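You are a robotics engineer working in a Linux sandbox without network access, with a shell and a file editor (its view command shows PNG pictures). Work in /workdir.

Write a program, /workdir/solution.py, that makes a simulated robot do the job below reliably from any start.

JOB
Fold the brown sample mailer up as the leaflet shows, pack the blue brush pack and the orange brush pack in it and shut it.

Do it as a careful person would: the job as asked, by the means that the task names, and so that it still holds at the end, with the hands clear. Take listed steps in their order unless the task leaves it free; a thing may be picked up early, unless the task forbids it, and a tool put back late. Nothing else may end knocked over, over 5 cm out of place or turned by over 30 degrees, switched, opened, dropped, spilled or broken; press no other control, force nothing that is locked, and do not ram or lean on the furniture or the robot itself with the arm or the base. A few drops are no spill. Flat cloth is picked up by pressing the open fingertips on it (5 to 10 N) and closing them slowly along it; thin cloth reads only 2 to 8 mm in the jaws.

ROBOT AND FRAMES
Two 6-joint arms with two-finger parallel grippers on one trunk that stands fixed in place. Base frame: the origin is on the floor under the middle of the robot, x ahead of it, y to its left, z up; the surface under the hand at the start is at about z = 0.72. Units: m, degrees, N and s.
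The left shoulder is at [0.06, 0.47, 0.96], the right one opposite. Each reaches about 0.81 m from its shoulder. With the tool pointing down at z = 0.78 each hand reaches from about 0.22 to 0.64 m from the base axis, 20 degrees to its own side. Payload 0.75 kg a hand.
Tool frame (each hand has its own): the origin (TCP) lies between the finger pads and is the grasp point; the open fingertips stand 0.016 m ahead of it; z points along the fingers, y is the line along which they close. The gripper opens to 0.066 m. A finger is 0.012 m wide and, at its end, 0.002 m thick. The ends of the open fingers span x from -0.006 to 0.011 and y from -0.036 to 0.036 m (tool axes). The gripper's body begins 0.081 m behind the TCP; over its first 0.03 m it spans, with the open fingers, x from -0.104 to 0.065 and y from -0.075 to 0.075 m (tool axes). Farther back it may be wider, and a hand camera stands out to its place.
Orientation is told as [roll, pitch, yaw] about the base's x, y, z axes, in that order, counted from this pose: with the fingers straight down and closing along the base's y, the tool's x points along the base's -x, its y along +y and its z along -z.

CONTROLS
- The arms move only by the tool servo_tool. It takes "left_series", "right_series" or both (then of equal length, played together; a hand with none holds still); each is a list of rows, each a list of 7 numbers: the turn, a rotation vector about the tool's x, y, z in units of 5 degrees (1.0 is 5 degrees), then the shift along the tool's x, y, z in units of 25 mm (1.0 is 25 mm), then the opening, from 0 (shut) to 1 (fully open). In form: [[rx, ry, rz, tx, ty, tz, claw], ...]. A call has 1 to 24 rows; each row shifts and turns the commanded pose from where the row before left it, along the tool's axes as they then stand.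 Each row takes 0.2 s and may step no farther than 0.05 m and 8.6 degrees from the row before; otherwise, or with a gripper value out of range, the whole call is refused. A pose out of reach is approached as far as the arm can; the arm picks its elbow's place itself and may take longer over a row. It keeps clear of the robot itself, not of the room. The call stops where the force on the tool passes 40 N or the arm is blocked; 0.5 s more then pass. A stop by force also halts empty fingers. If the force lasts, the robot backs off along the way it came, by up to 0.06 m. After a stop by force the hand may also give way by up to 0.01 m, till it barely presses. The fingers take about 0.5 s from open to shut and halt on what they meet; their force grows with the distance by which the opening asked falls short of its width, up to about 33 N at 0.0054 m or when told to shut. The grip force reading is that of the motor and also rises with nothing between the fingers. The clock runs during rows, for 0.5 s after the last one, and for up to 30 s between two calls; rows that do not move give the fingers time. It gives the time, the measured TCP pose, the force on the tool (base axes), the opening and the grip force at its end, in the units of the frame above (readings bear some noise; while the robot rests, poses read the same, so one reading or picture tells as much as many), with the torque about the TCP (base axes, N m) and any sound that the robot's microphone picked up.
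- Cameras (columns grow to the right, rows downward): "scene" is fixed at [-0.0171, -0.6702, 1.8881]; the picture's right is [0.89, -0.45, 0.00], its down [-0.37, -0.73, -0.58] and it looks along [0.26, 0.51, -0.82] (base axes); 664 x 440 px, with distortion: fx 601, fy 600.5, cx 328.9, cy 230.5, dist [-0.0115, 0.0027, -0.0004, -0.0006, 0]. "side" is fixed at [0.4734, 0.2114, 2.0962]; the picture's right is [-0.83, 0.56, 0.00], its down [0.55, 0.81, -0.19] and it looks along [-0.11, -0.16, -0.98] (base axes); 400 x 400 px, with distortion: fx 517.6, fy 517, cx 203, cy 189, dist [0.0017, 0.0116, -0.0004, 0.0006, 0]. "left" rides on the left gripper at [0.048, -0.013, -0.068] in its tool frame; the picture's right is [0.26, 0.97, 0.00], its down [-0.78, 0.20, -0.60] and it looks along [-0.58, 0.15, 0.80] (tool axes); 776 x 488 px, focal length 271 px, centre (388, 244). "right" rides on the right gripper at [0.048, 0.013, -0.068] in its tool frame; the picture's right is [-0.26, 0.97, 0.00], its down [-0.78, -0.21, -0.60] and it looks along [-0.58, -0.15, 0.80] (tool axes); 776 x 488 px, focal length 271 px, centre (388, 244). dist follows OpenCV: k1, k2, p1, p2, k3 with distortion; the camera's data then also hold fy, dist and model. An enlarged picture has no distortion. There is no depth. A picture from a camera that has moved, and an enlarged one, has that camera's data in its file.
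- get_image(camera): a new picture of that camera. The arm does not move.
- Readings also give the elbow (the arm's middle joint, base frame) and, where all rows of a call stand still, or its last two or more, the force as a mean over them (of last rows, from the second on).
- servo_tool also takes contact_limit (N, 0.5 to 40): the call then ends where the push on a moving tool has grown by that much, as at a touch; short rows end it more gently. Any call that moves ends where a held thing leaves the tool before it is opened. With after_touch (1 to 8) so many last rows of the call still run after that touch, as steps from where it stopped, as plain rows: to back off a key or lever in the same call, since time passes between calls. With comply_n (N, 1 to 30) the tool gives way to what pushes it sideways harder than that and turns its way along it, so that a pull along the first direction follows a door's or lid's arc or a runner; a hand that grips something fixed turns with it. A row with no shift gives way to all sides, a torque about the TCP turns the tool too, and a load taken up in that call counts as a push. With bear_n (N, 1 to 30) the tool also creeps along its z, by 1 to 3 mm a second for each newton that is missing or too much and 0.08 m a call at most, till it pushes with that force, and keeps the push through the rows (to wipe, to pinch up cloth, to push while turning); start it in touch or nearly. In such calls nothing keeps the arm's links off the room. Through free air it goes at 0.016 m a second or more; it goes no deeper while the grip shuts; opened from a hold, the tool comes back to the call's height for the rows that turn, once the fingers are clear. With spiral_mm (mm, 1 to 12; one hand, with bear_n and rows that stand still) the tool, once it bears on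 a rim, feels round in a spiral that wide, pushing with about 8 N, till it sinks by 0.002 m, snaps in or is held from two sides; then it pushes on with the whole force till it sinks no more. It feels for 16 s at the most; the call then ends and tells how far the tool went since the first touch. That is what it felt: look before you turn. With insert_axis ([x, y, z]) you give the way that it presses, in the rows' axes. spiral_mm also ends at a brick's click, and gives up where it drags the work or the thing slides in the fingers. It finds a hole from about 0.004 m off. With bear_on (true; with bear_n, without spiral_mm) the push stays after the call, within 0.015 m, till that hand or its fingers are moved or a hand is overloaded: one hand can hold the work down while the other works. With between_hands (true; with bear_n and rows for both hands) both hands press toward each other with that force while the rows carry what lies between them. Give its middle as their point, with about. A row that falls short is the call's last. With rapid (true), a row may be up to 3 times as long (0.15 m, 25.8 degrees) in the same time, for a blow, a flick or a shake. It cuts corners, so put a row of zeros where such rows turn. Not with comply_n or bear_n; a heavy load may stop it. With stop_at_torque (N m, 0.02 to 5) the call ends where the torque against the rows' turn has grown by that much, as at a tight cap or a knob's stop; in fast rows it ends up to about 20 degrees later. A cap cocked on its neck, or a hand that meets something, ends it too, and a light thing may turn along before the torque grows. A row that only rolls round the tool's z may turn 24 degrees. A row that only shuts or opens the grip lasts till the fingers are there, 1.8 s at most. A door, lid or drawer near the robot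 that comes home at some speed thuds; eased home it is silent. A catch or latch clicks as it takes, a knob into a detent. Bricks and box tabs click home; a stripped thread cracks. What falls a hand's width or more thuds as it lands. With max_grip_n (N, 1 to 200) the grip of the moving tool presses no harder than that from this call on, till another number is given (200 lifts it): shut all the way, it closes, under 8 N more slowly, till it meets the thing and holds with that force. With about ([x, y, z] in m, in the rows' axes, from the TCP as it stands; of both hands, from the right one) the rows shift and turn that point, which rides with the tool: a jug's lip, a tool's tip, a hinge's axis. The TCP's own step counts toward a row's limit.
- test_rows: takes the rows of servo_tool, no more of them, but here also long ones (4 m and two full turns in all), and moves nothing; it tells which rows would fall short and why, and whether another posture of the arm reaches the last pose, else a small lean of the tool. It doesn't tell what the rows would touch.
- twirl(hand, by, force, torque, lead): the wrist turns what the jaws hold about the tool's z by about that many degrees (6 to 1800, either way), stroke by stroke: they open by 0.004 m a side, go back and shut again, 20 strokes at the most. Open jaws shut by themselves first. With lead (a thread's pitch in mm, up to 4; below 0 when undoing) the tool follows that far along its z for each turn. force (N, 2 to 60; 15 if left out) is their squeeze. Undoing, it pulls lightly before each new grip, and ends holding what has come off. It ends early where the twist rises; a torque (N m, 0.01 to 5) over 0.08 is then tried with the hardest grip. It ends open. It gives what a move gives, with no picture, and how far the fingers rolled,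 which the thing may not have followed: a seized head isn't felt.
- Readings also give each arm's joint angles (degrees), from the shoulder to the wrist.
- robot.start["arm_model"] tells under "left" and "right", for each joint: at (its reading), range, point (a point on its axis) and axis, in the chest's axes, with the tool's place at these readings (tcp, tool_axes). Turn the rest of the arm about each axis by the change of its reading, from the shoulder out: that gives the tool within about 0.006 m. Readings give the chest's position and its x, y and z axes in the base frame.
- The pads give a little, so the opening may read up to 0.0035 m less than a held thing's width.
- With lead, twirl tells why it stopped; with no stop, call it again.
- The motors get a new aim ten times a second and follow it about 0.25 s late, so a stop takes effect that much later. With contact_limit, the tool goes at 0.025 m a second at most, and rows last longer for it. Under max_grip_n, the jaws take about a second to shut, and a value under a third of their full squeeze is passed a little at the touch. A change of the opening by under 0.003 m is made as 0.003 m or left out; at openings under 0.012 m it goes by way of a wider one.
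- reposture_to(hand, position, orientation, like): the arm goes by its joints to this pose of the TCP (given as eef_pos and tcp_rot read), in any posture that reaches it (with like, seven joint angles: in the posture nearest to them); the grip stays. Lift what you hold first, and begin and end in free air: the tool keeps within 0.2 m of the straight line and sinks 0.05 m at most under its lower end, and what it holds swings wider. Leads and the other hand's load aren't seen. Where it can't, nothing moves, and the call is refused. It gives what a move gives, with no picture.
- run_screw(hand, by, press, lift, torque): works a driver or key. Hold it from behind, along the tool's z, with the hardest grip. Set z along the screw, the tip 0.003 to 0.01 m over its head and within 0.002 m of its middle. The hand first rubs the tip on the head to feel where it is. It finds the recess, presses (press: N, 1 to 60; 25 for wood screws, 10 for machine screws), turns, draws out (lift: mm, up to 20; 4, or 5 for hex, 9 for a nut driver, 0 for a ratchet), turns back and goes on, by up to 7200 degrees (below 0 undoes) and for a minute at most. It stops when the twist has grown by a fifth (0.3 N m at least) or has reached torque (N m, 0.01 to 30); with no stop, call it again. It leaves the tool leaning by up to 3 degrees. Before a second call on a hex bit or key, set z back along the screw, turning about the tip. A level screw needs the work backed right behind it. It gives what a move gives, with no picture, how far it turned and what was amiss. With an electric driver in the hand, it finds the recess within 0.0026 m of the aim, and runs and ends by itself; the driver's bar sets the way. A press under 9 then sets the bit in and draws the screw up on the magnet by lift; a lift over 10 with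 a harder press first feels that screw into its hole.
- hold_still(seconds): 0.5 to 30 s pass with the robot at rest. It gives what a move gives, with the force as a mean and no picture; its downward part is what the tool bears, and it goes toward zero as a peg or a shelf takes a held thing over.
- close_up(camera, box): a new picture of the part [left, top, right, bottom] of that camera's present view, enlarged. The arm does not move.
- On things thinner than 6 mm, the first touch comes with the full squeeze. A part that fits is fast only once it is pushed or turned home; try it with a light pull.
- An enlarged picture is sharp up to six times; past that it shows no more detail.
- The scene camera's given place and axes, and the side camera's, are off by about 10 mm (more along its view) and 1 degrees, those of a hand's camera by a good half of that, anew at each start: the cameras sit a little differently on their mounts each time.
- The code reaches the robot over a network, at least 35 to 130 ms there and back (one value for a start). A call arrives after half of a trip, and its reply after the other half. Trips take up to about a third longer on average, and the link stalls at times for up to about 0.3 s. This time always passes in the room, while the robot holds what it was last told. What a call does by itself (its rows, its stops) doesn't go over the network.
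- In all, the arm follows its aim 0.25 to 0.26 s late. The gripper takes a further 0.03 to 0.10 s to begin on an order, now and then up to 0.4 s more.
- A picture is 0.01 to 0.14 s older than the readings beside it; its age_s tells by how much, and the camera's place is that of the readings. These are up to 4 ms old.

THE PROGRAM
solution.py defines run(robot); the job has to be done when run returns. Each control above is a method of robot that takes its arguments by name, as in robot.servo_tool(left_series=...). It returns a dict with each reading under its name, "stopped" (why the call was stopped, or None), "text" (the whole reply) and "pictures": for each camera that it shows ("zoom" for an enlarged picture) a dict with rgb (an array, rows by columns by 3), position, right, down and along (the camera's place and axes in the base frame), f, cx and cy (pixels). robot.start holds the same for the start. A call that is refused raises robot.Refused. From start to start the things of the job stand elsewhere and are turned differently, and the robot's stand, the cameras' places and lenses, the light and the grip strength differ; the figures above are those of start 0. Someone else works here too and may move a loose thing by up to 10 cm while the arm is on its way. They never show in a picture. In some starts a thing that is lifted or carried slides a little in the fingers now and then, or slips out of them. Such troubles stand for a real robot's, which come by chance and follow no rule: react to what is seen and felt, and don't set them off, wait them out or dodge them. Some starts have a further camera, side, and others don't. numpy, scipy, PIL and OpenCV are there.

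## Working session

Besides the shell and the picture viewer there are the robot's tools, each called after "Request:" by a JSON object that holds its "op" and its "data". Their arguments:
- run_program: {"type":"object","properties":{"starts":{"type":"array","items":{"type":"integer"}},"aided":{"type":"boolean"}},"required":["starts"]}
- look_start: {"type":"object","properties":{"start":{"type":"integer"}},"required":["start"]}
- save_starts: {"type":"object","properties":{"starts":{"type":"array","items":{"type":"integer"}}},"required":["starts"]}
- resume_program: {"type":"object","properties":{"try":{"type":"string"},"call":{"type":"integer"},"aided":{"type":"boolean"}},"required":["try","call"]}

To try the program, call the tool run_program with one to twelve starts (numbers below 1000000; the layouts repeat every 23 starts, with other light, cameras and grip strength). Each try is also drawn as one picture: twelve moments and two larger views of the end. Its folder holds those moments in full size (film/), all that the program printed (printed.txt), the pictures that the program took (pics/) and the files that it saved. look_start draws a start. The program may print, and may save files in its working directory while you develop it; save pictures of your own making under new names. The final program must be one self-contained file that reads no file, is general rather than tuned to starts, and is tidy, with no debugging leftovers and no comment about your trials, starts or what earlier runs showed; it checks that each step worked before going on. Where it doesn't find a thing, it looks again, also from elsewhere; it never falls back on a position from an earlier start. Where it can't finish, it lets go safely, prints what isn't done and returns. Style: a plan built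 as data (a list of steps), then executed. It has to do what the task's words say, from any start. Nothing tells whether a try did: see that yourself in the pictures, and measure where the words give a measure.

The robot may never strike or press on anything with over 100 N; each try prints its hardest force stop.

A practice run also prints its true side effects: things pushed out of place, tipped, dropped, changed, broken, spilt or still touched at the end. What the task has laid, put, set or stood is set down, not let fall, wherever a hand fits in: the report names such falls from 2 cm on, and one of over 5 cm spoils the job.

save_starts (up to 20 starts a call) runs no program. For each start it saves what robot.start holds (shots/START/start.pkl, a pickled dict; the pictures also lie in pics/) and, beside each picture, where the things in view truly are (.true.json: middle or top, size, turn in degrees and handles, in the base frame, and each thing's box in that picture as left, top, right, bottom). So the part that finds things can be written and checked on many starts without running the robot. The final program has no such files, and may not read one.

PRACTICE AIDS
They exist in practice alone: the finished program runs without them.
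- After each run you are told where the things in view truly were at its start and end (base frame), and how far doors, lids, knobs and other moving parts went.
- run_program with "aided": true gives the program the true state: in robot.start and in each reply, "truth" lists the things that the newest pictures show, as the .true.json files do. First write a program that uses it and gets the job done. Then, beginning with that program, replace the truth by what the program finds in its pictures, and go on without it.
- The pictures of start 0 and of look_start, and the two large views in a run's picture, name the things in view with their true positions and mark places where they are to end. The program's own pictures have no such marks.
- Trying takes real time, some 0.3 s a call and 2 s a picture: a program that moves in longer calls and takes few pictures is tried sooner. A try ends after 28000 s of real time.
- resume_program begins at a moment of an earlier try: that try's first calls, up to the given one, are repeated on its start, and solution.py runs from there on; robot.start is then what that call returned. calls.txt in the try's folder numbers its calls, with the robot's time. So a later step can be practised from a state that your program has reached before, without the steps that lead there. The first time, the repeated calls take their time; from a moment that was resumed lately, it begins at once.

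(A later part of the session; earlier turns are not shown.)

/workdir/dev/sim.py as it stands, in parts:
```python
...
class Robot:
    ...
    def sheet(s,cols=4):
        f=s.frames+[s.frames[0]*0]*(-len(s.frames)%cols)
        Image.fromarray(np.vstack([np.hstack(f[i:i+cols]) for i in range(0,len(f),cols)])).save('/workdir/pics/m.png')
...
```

```bash
cd /workdir; ls runs | tail -15; wc -l solution.py; ls runs/060_start122; cp solution.py dev/final_060.py
```

```text
059_start92
059_start94
059_start95
059_start97
059_start98
060_start117
060_start118
060_start120
060_start122
060_start125
060_start126
060_start128
060_start130
060_start132
060_start137
3377 solution.py
calls.txt
film
film.png
pics
printed.txt
solution.py
```

View /workdir/runs/060_start122/film.png

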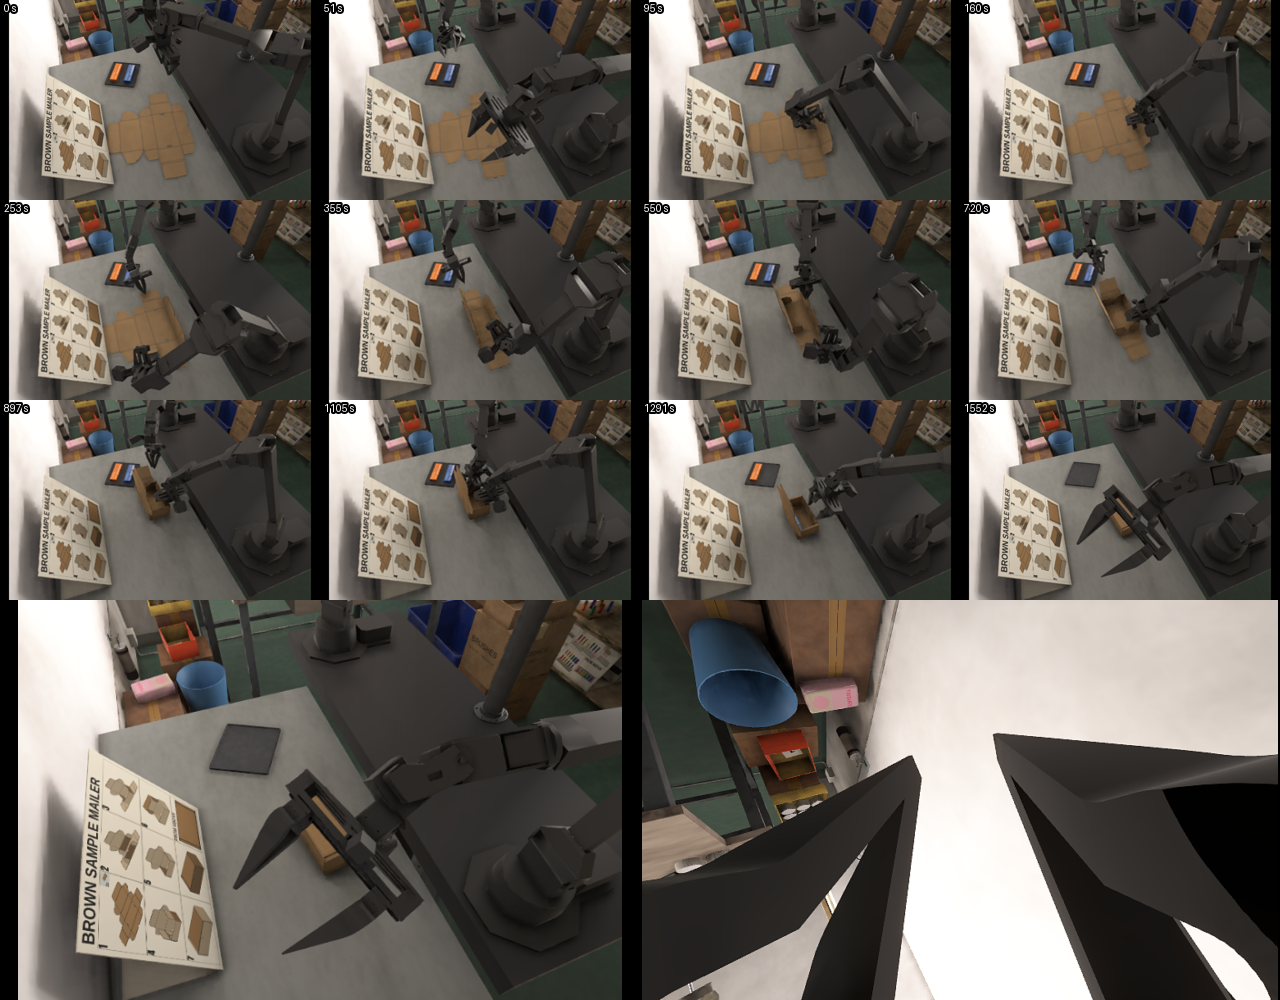

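```bash
cd /workdir; for s in 117 118 120 122 125 126 128 130 132 137; do echo $s $(ls runs/060_start$s/pics/*.png | tail -4 | xargs -n1 basename); done; tail -5 runs/060_start122/calls.txt; cat runs/060_start122/printed.txt | tail -40
```

```text
117 633_left.png 638_left.png 651_left.png 655_left.png
118 777_left.png 780_left.png 792_left.png 796_left.png
120 673_left.png 676_left.png 689_left.png 693_left.png
122 756_left.png 761_left.png 772_left.png 774_left.png
125 645_left.png 650_left.png 660_left.png 662_left.png
126 686_left.png 689_left.png 699_left.png 701_left.png
128 641_left.png 645_left.png 657_left.png 659_left.png
130 662_left.png 667_left.png 677_left.png 679_left.png
132 637_left.png 642_left.png 652_left.png 654_left.png
137 799_left.png 803_left.png 816_left.png 818_left.png
708 1542.3 s reposture_to
709 1542.5 s get_image
710 1548.2 s reposture_to
711 1548.3 s get_image
712 1552.1 s reposture_to
find the mailer and the tray
fold the front wall up
lift a back ear
raise the back wall
crease the back wall
bring the mailer near
turn the right back ear in
turn the left back ear in
turn the left front ear in
shift the mailer for its right side
turn the right front ear in
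  not yet
raise the right outer wall
draw the mailer near
raise the left outer wall
roll the left wall in
roll the right wall in
  stopped: out of reach
  while backing off: out of reach
  stopped: out of reach
  while backing off: out of reach
make room for packing
pack the blue brush pack
  stopped: the blue brush pack is not in the jaws
push the blue brush pack to the back
  not yet
pack the orange brush pack
fold the tuck flap
fold the right wing
fold the left wing
shut the lid
The mailer is packed and shut.
```

```bash
cd /workdir; python3 - <<'E'
from PIL import Image, ImageDraw
import glob
ss=[117,118,120,122,125,126,128,130,132,137]
for part,name in ((ss[:5],'a'),(ss[5:],'b')):
    W=Image.new('RGB',(2*620,5*390))
    for i,s in enumerate(part):
        fs=sorted(glob.glob(f'runs/060_start{s}/pics/*.png'))[-2:]
        for j,f in enumerate(fs):
            im=Image.open(f).convert('RGB').resize((620,390))
            ImageDraw.Draw(im).text((4,4),f'{s} {f[-12:]}',fill=(255,0,0))
            W.paste(im,(j*620,i*390))
    W.save(f'/tmp/end_{name}.png')
E
```

```text
(no output)
```

View /tmp/end_a.png

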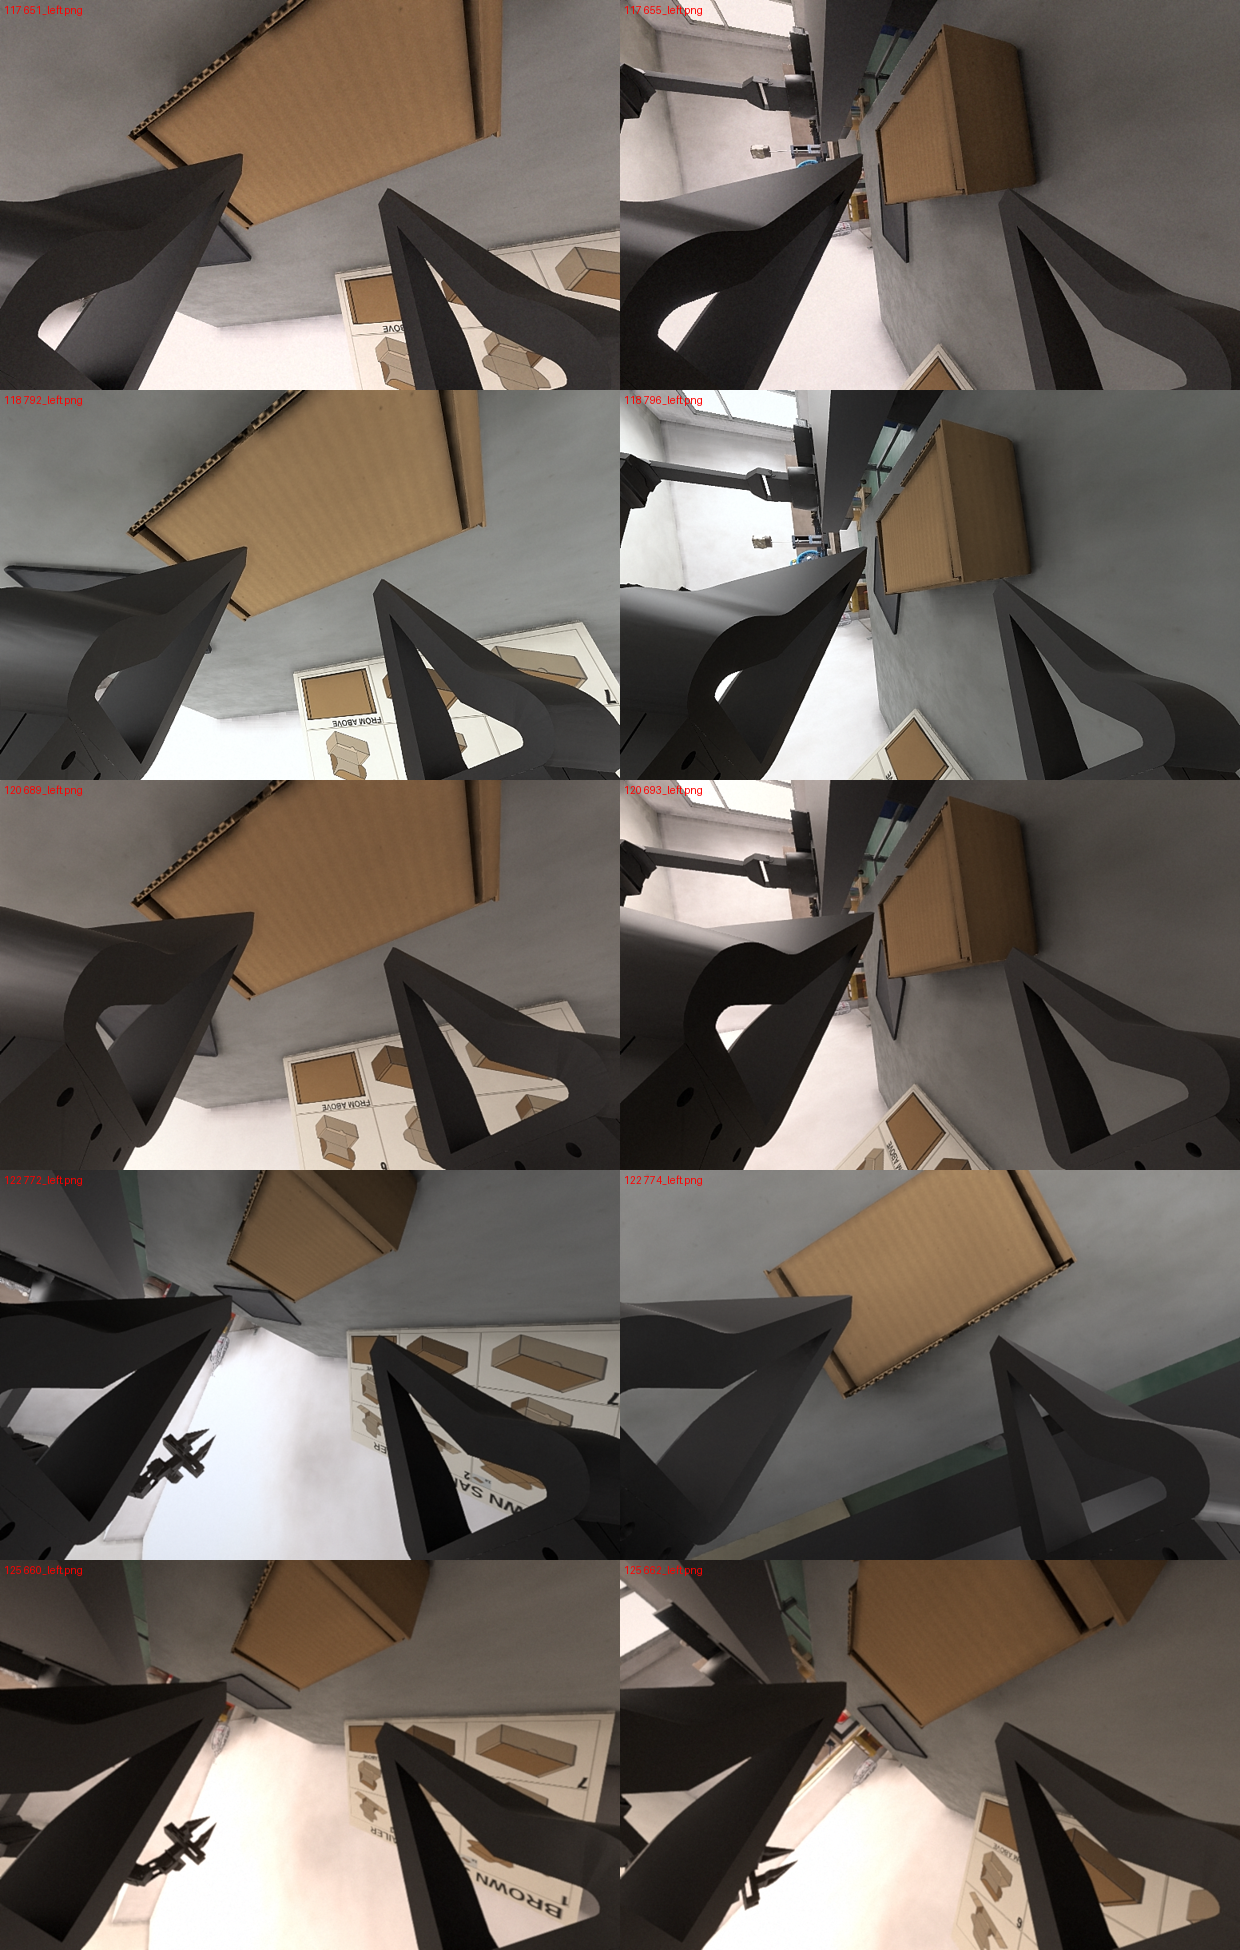

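View /tmp/end_b.png

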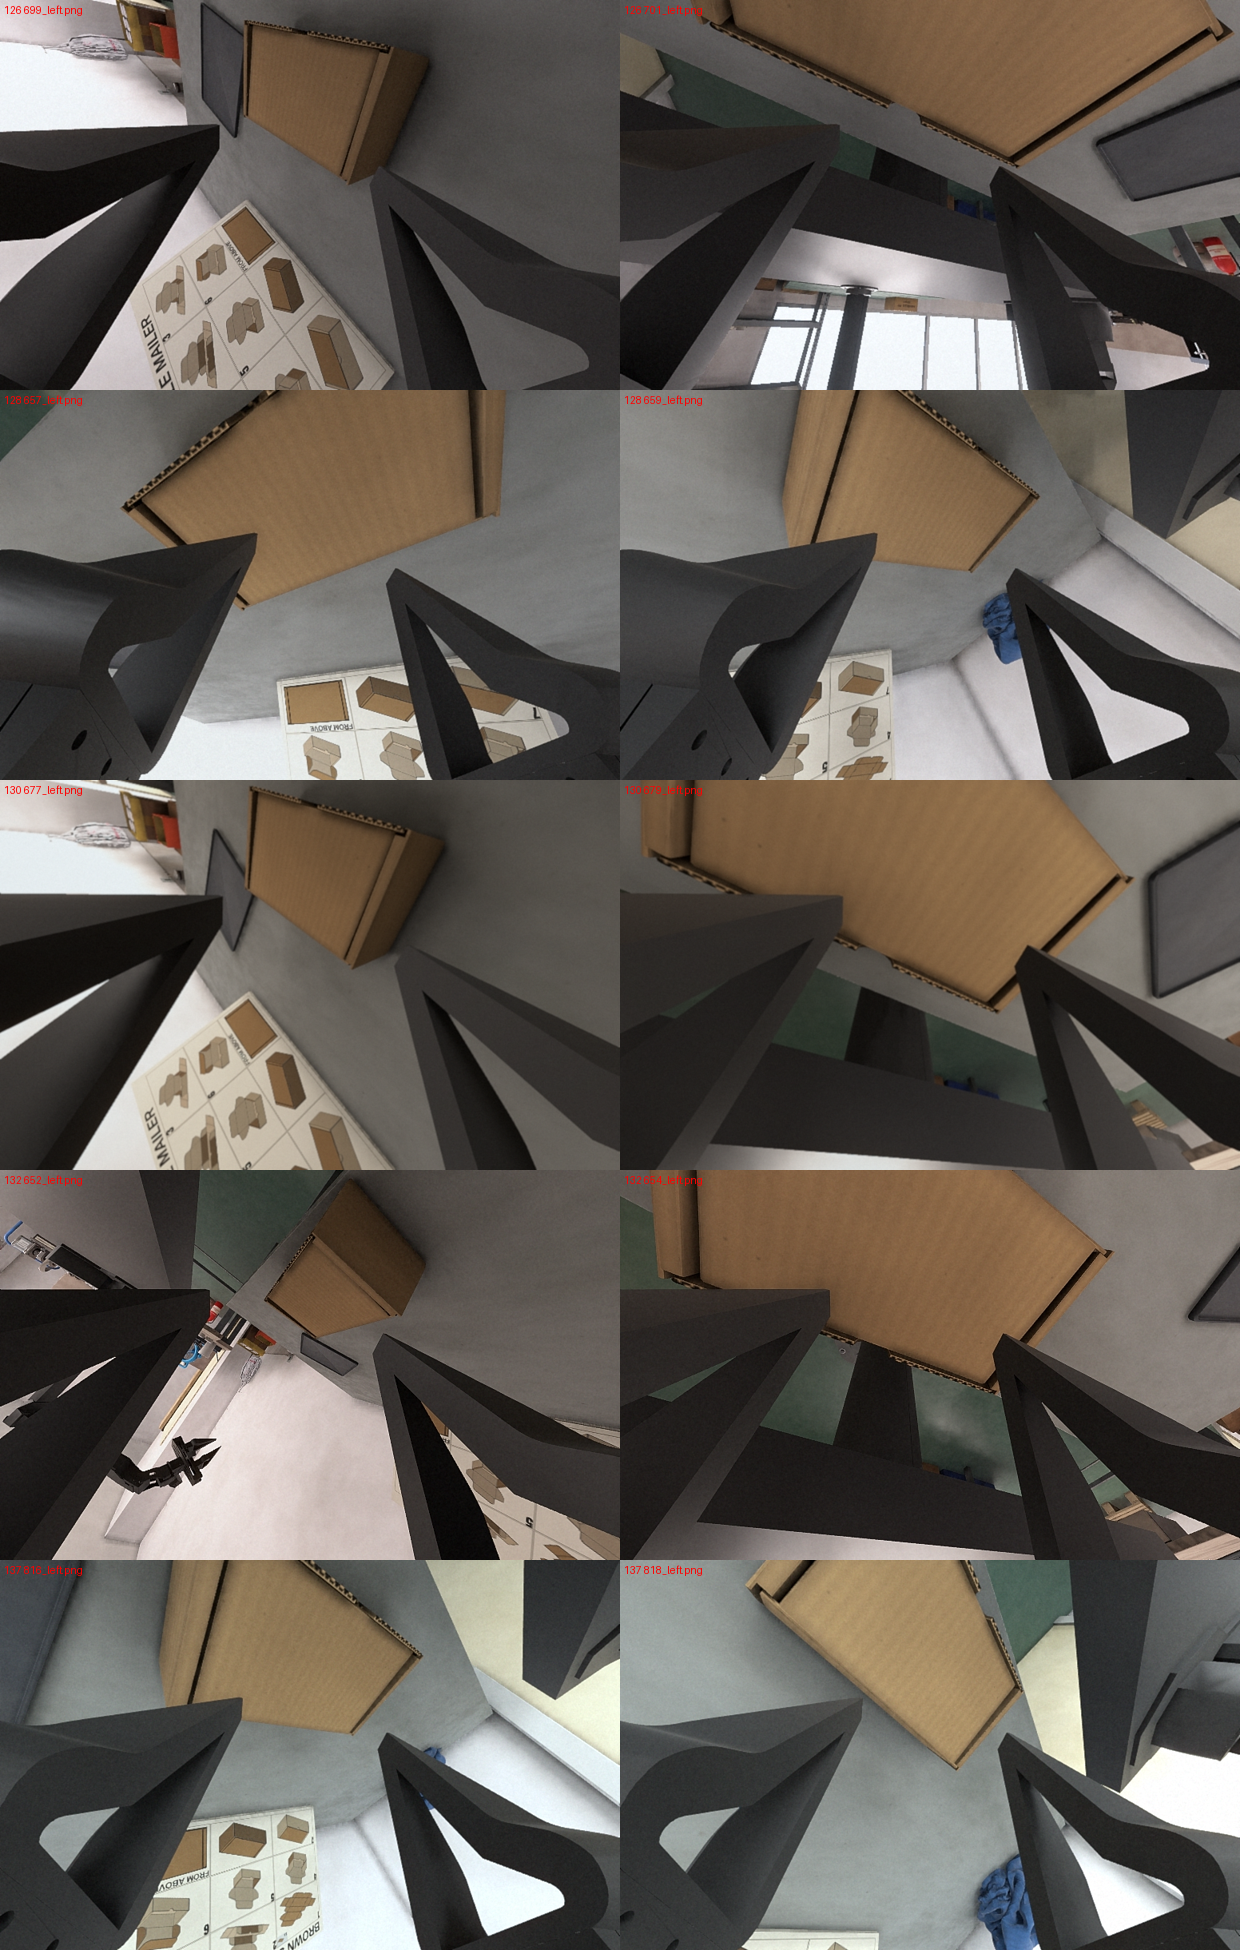

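```bash
cd /workdir; cat > /tmp/sheet.py <<'E'
import sys,glob
from PIL import Image, ImageDraw
run,s,a,b=sys.argv[1],sys.argv[2],int(sys.argv[3]),int(sys.argv[4])
fs=[f for f in sorted(glob.glob(f'/workdir/runs/{run}_start{s}/pics/*.png')) if a<=int(f.split('/')[-1].split('_')[0])<=b]
n=len(fs); c=4; w,h=388,244
W=Image.new('RGB',(c*w,((n+c-1)//c)*h))
for i,f in enumerate(fs):
    im=Image.open(f).convert('RGB').resize((w,h))
    ImageDraw.Draw(im).text((4,4),f.split('/')[-1],fill=(255,0,0))
    W.paste(im,((i%c)*w,(i//c)*h))
W.save('/tmp/sheet.png'); print(n)
E
python3 /tmp/sheet.py 060 125 545 640; wc -l dev/*.py
```

```text
14
    64 dev/aids.py
   153 dev/build.py
    11 dev/c1.py
     8 dev/c2.py
     4 dev/c3.py
     1 dev/cals.py
    37 dev/clr.py
    18 dev/cost.py
    24 dev/data.py
    15 dev/drv.py
    17 dev/e1.py
    22 dev/e10.py
    15 dev/e11.py
    29 dev/e12.py
    30 dev/e13.py
    19 dev/e2.py
     8 dev/e20.py
    13 dev/e21.py
    42 dev/e22.py
    18 dev/e23.py
     7 dev/e24.py
    13 dev/e3.py
    14 dev/e4.py
     6 dev/e5.py
    29 dev/e6.py
    18 dev/e7.py
    16 dev/e8.py
    23 dev/e9.py
    24 dev/e_a.py
    48 dev/e_b.py
    19 dev/e_c.py
    10 dev/e_d.py
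    44 dev/e_e.py
     8 dev/ed.py
  3377 dev/final_060.py
    94 dev/fit.py
    42 dev/flatfit.py
     6 dev/flt.py
    17 dev/g.py
    33 dev/geo.py
     7 dev/go.py
    28 dev/kin.py
    22 dev/lay.py
    22 dev/lay2.py
    28 dev/lay3.py
    38 dev/lib0.py
    30 dev/lib1.py
    87 dev/look.py
    10 dev/main.py
    68 dev/model.py
    12 dev/mont.py
   149 dev/motion.py
    13 dev/off.py
    75 dev/packs.py
    93 dev/plan.py
    20 dev/rect.py
    48 dev/rect2.py
    29 dev/region.py
    29 dev/rem.py
   115 dev/see.py
   205 dev/sim.py
   522 dev/steps.py
   188 dev/steps_old1.py
   188 dev/steps_old2.py
   202 dev/steps_old3.py
    21 dev/t.py
    19 dev/t10.py
    18 dev/t11.py
    18 dev/t12.py
    19 dev/t13.py
    24 dev/t14.py
    20 dev/t2.py
    14 dev/t20.py
    16 dev/t21.py
    45 dev/t22.py
     9 dev/t23.py
    10 dev/t24.py
    12 dev/t25.py
    20 dev/t26.py
    20 dev/t27.py
    14 dev/t28.py
    21 dev/t3.py
    16 dev/t4.py
    12 dev/t5.py
    11 dev/t6.py
    16 dev/t7.py
    14 dev/t8.py
     8 dev/t9.py
     8 dev/tdrag.py
     5 dev/tfinal.py
    10 dev/top.py
    69 dev/track.py
    15 dev/x1.py
    13 dev/x10.py
     6 dev/x2.py
     5 dev/x3.py
     1 dev/x4.py
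    15 dev/x5.py
    31 dev/x6.py
    14 dev/x7.py
     6 dev/x8.py
     6 dev/x9.py
  7225 total
```

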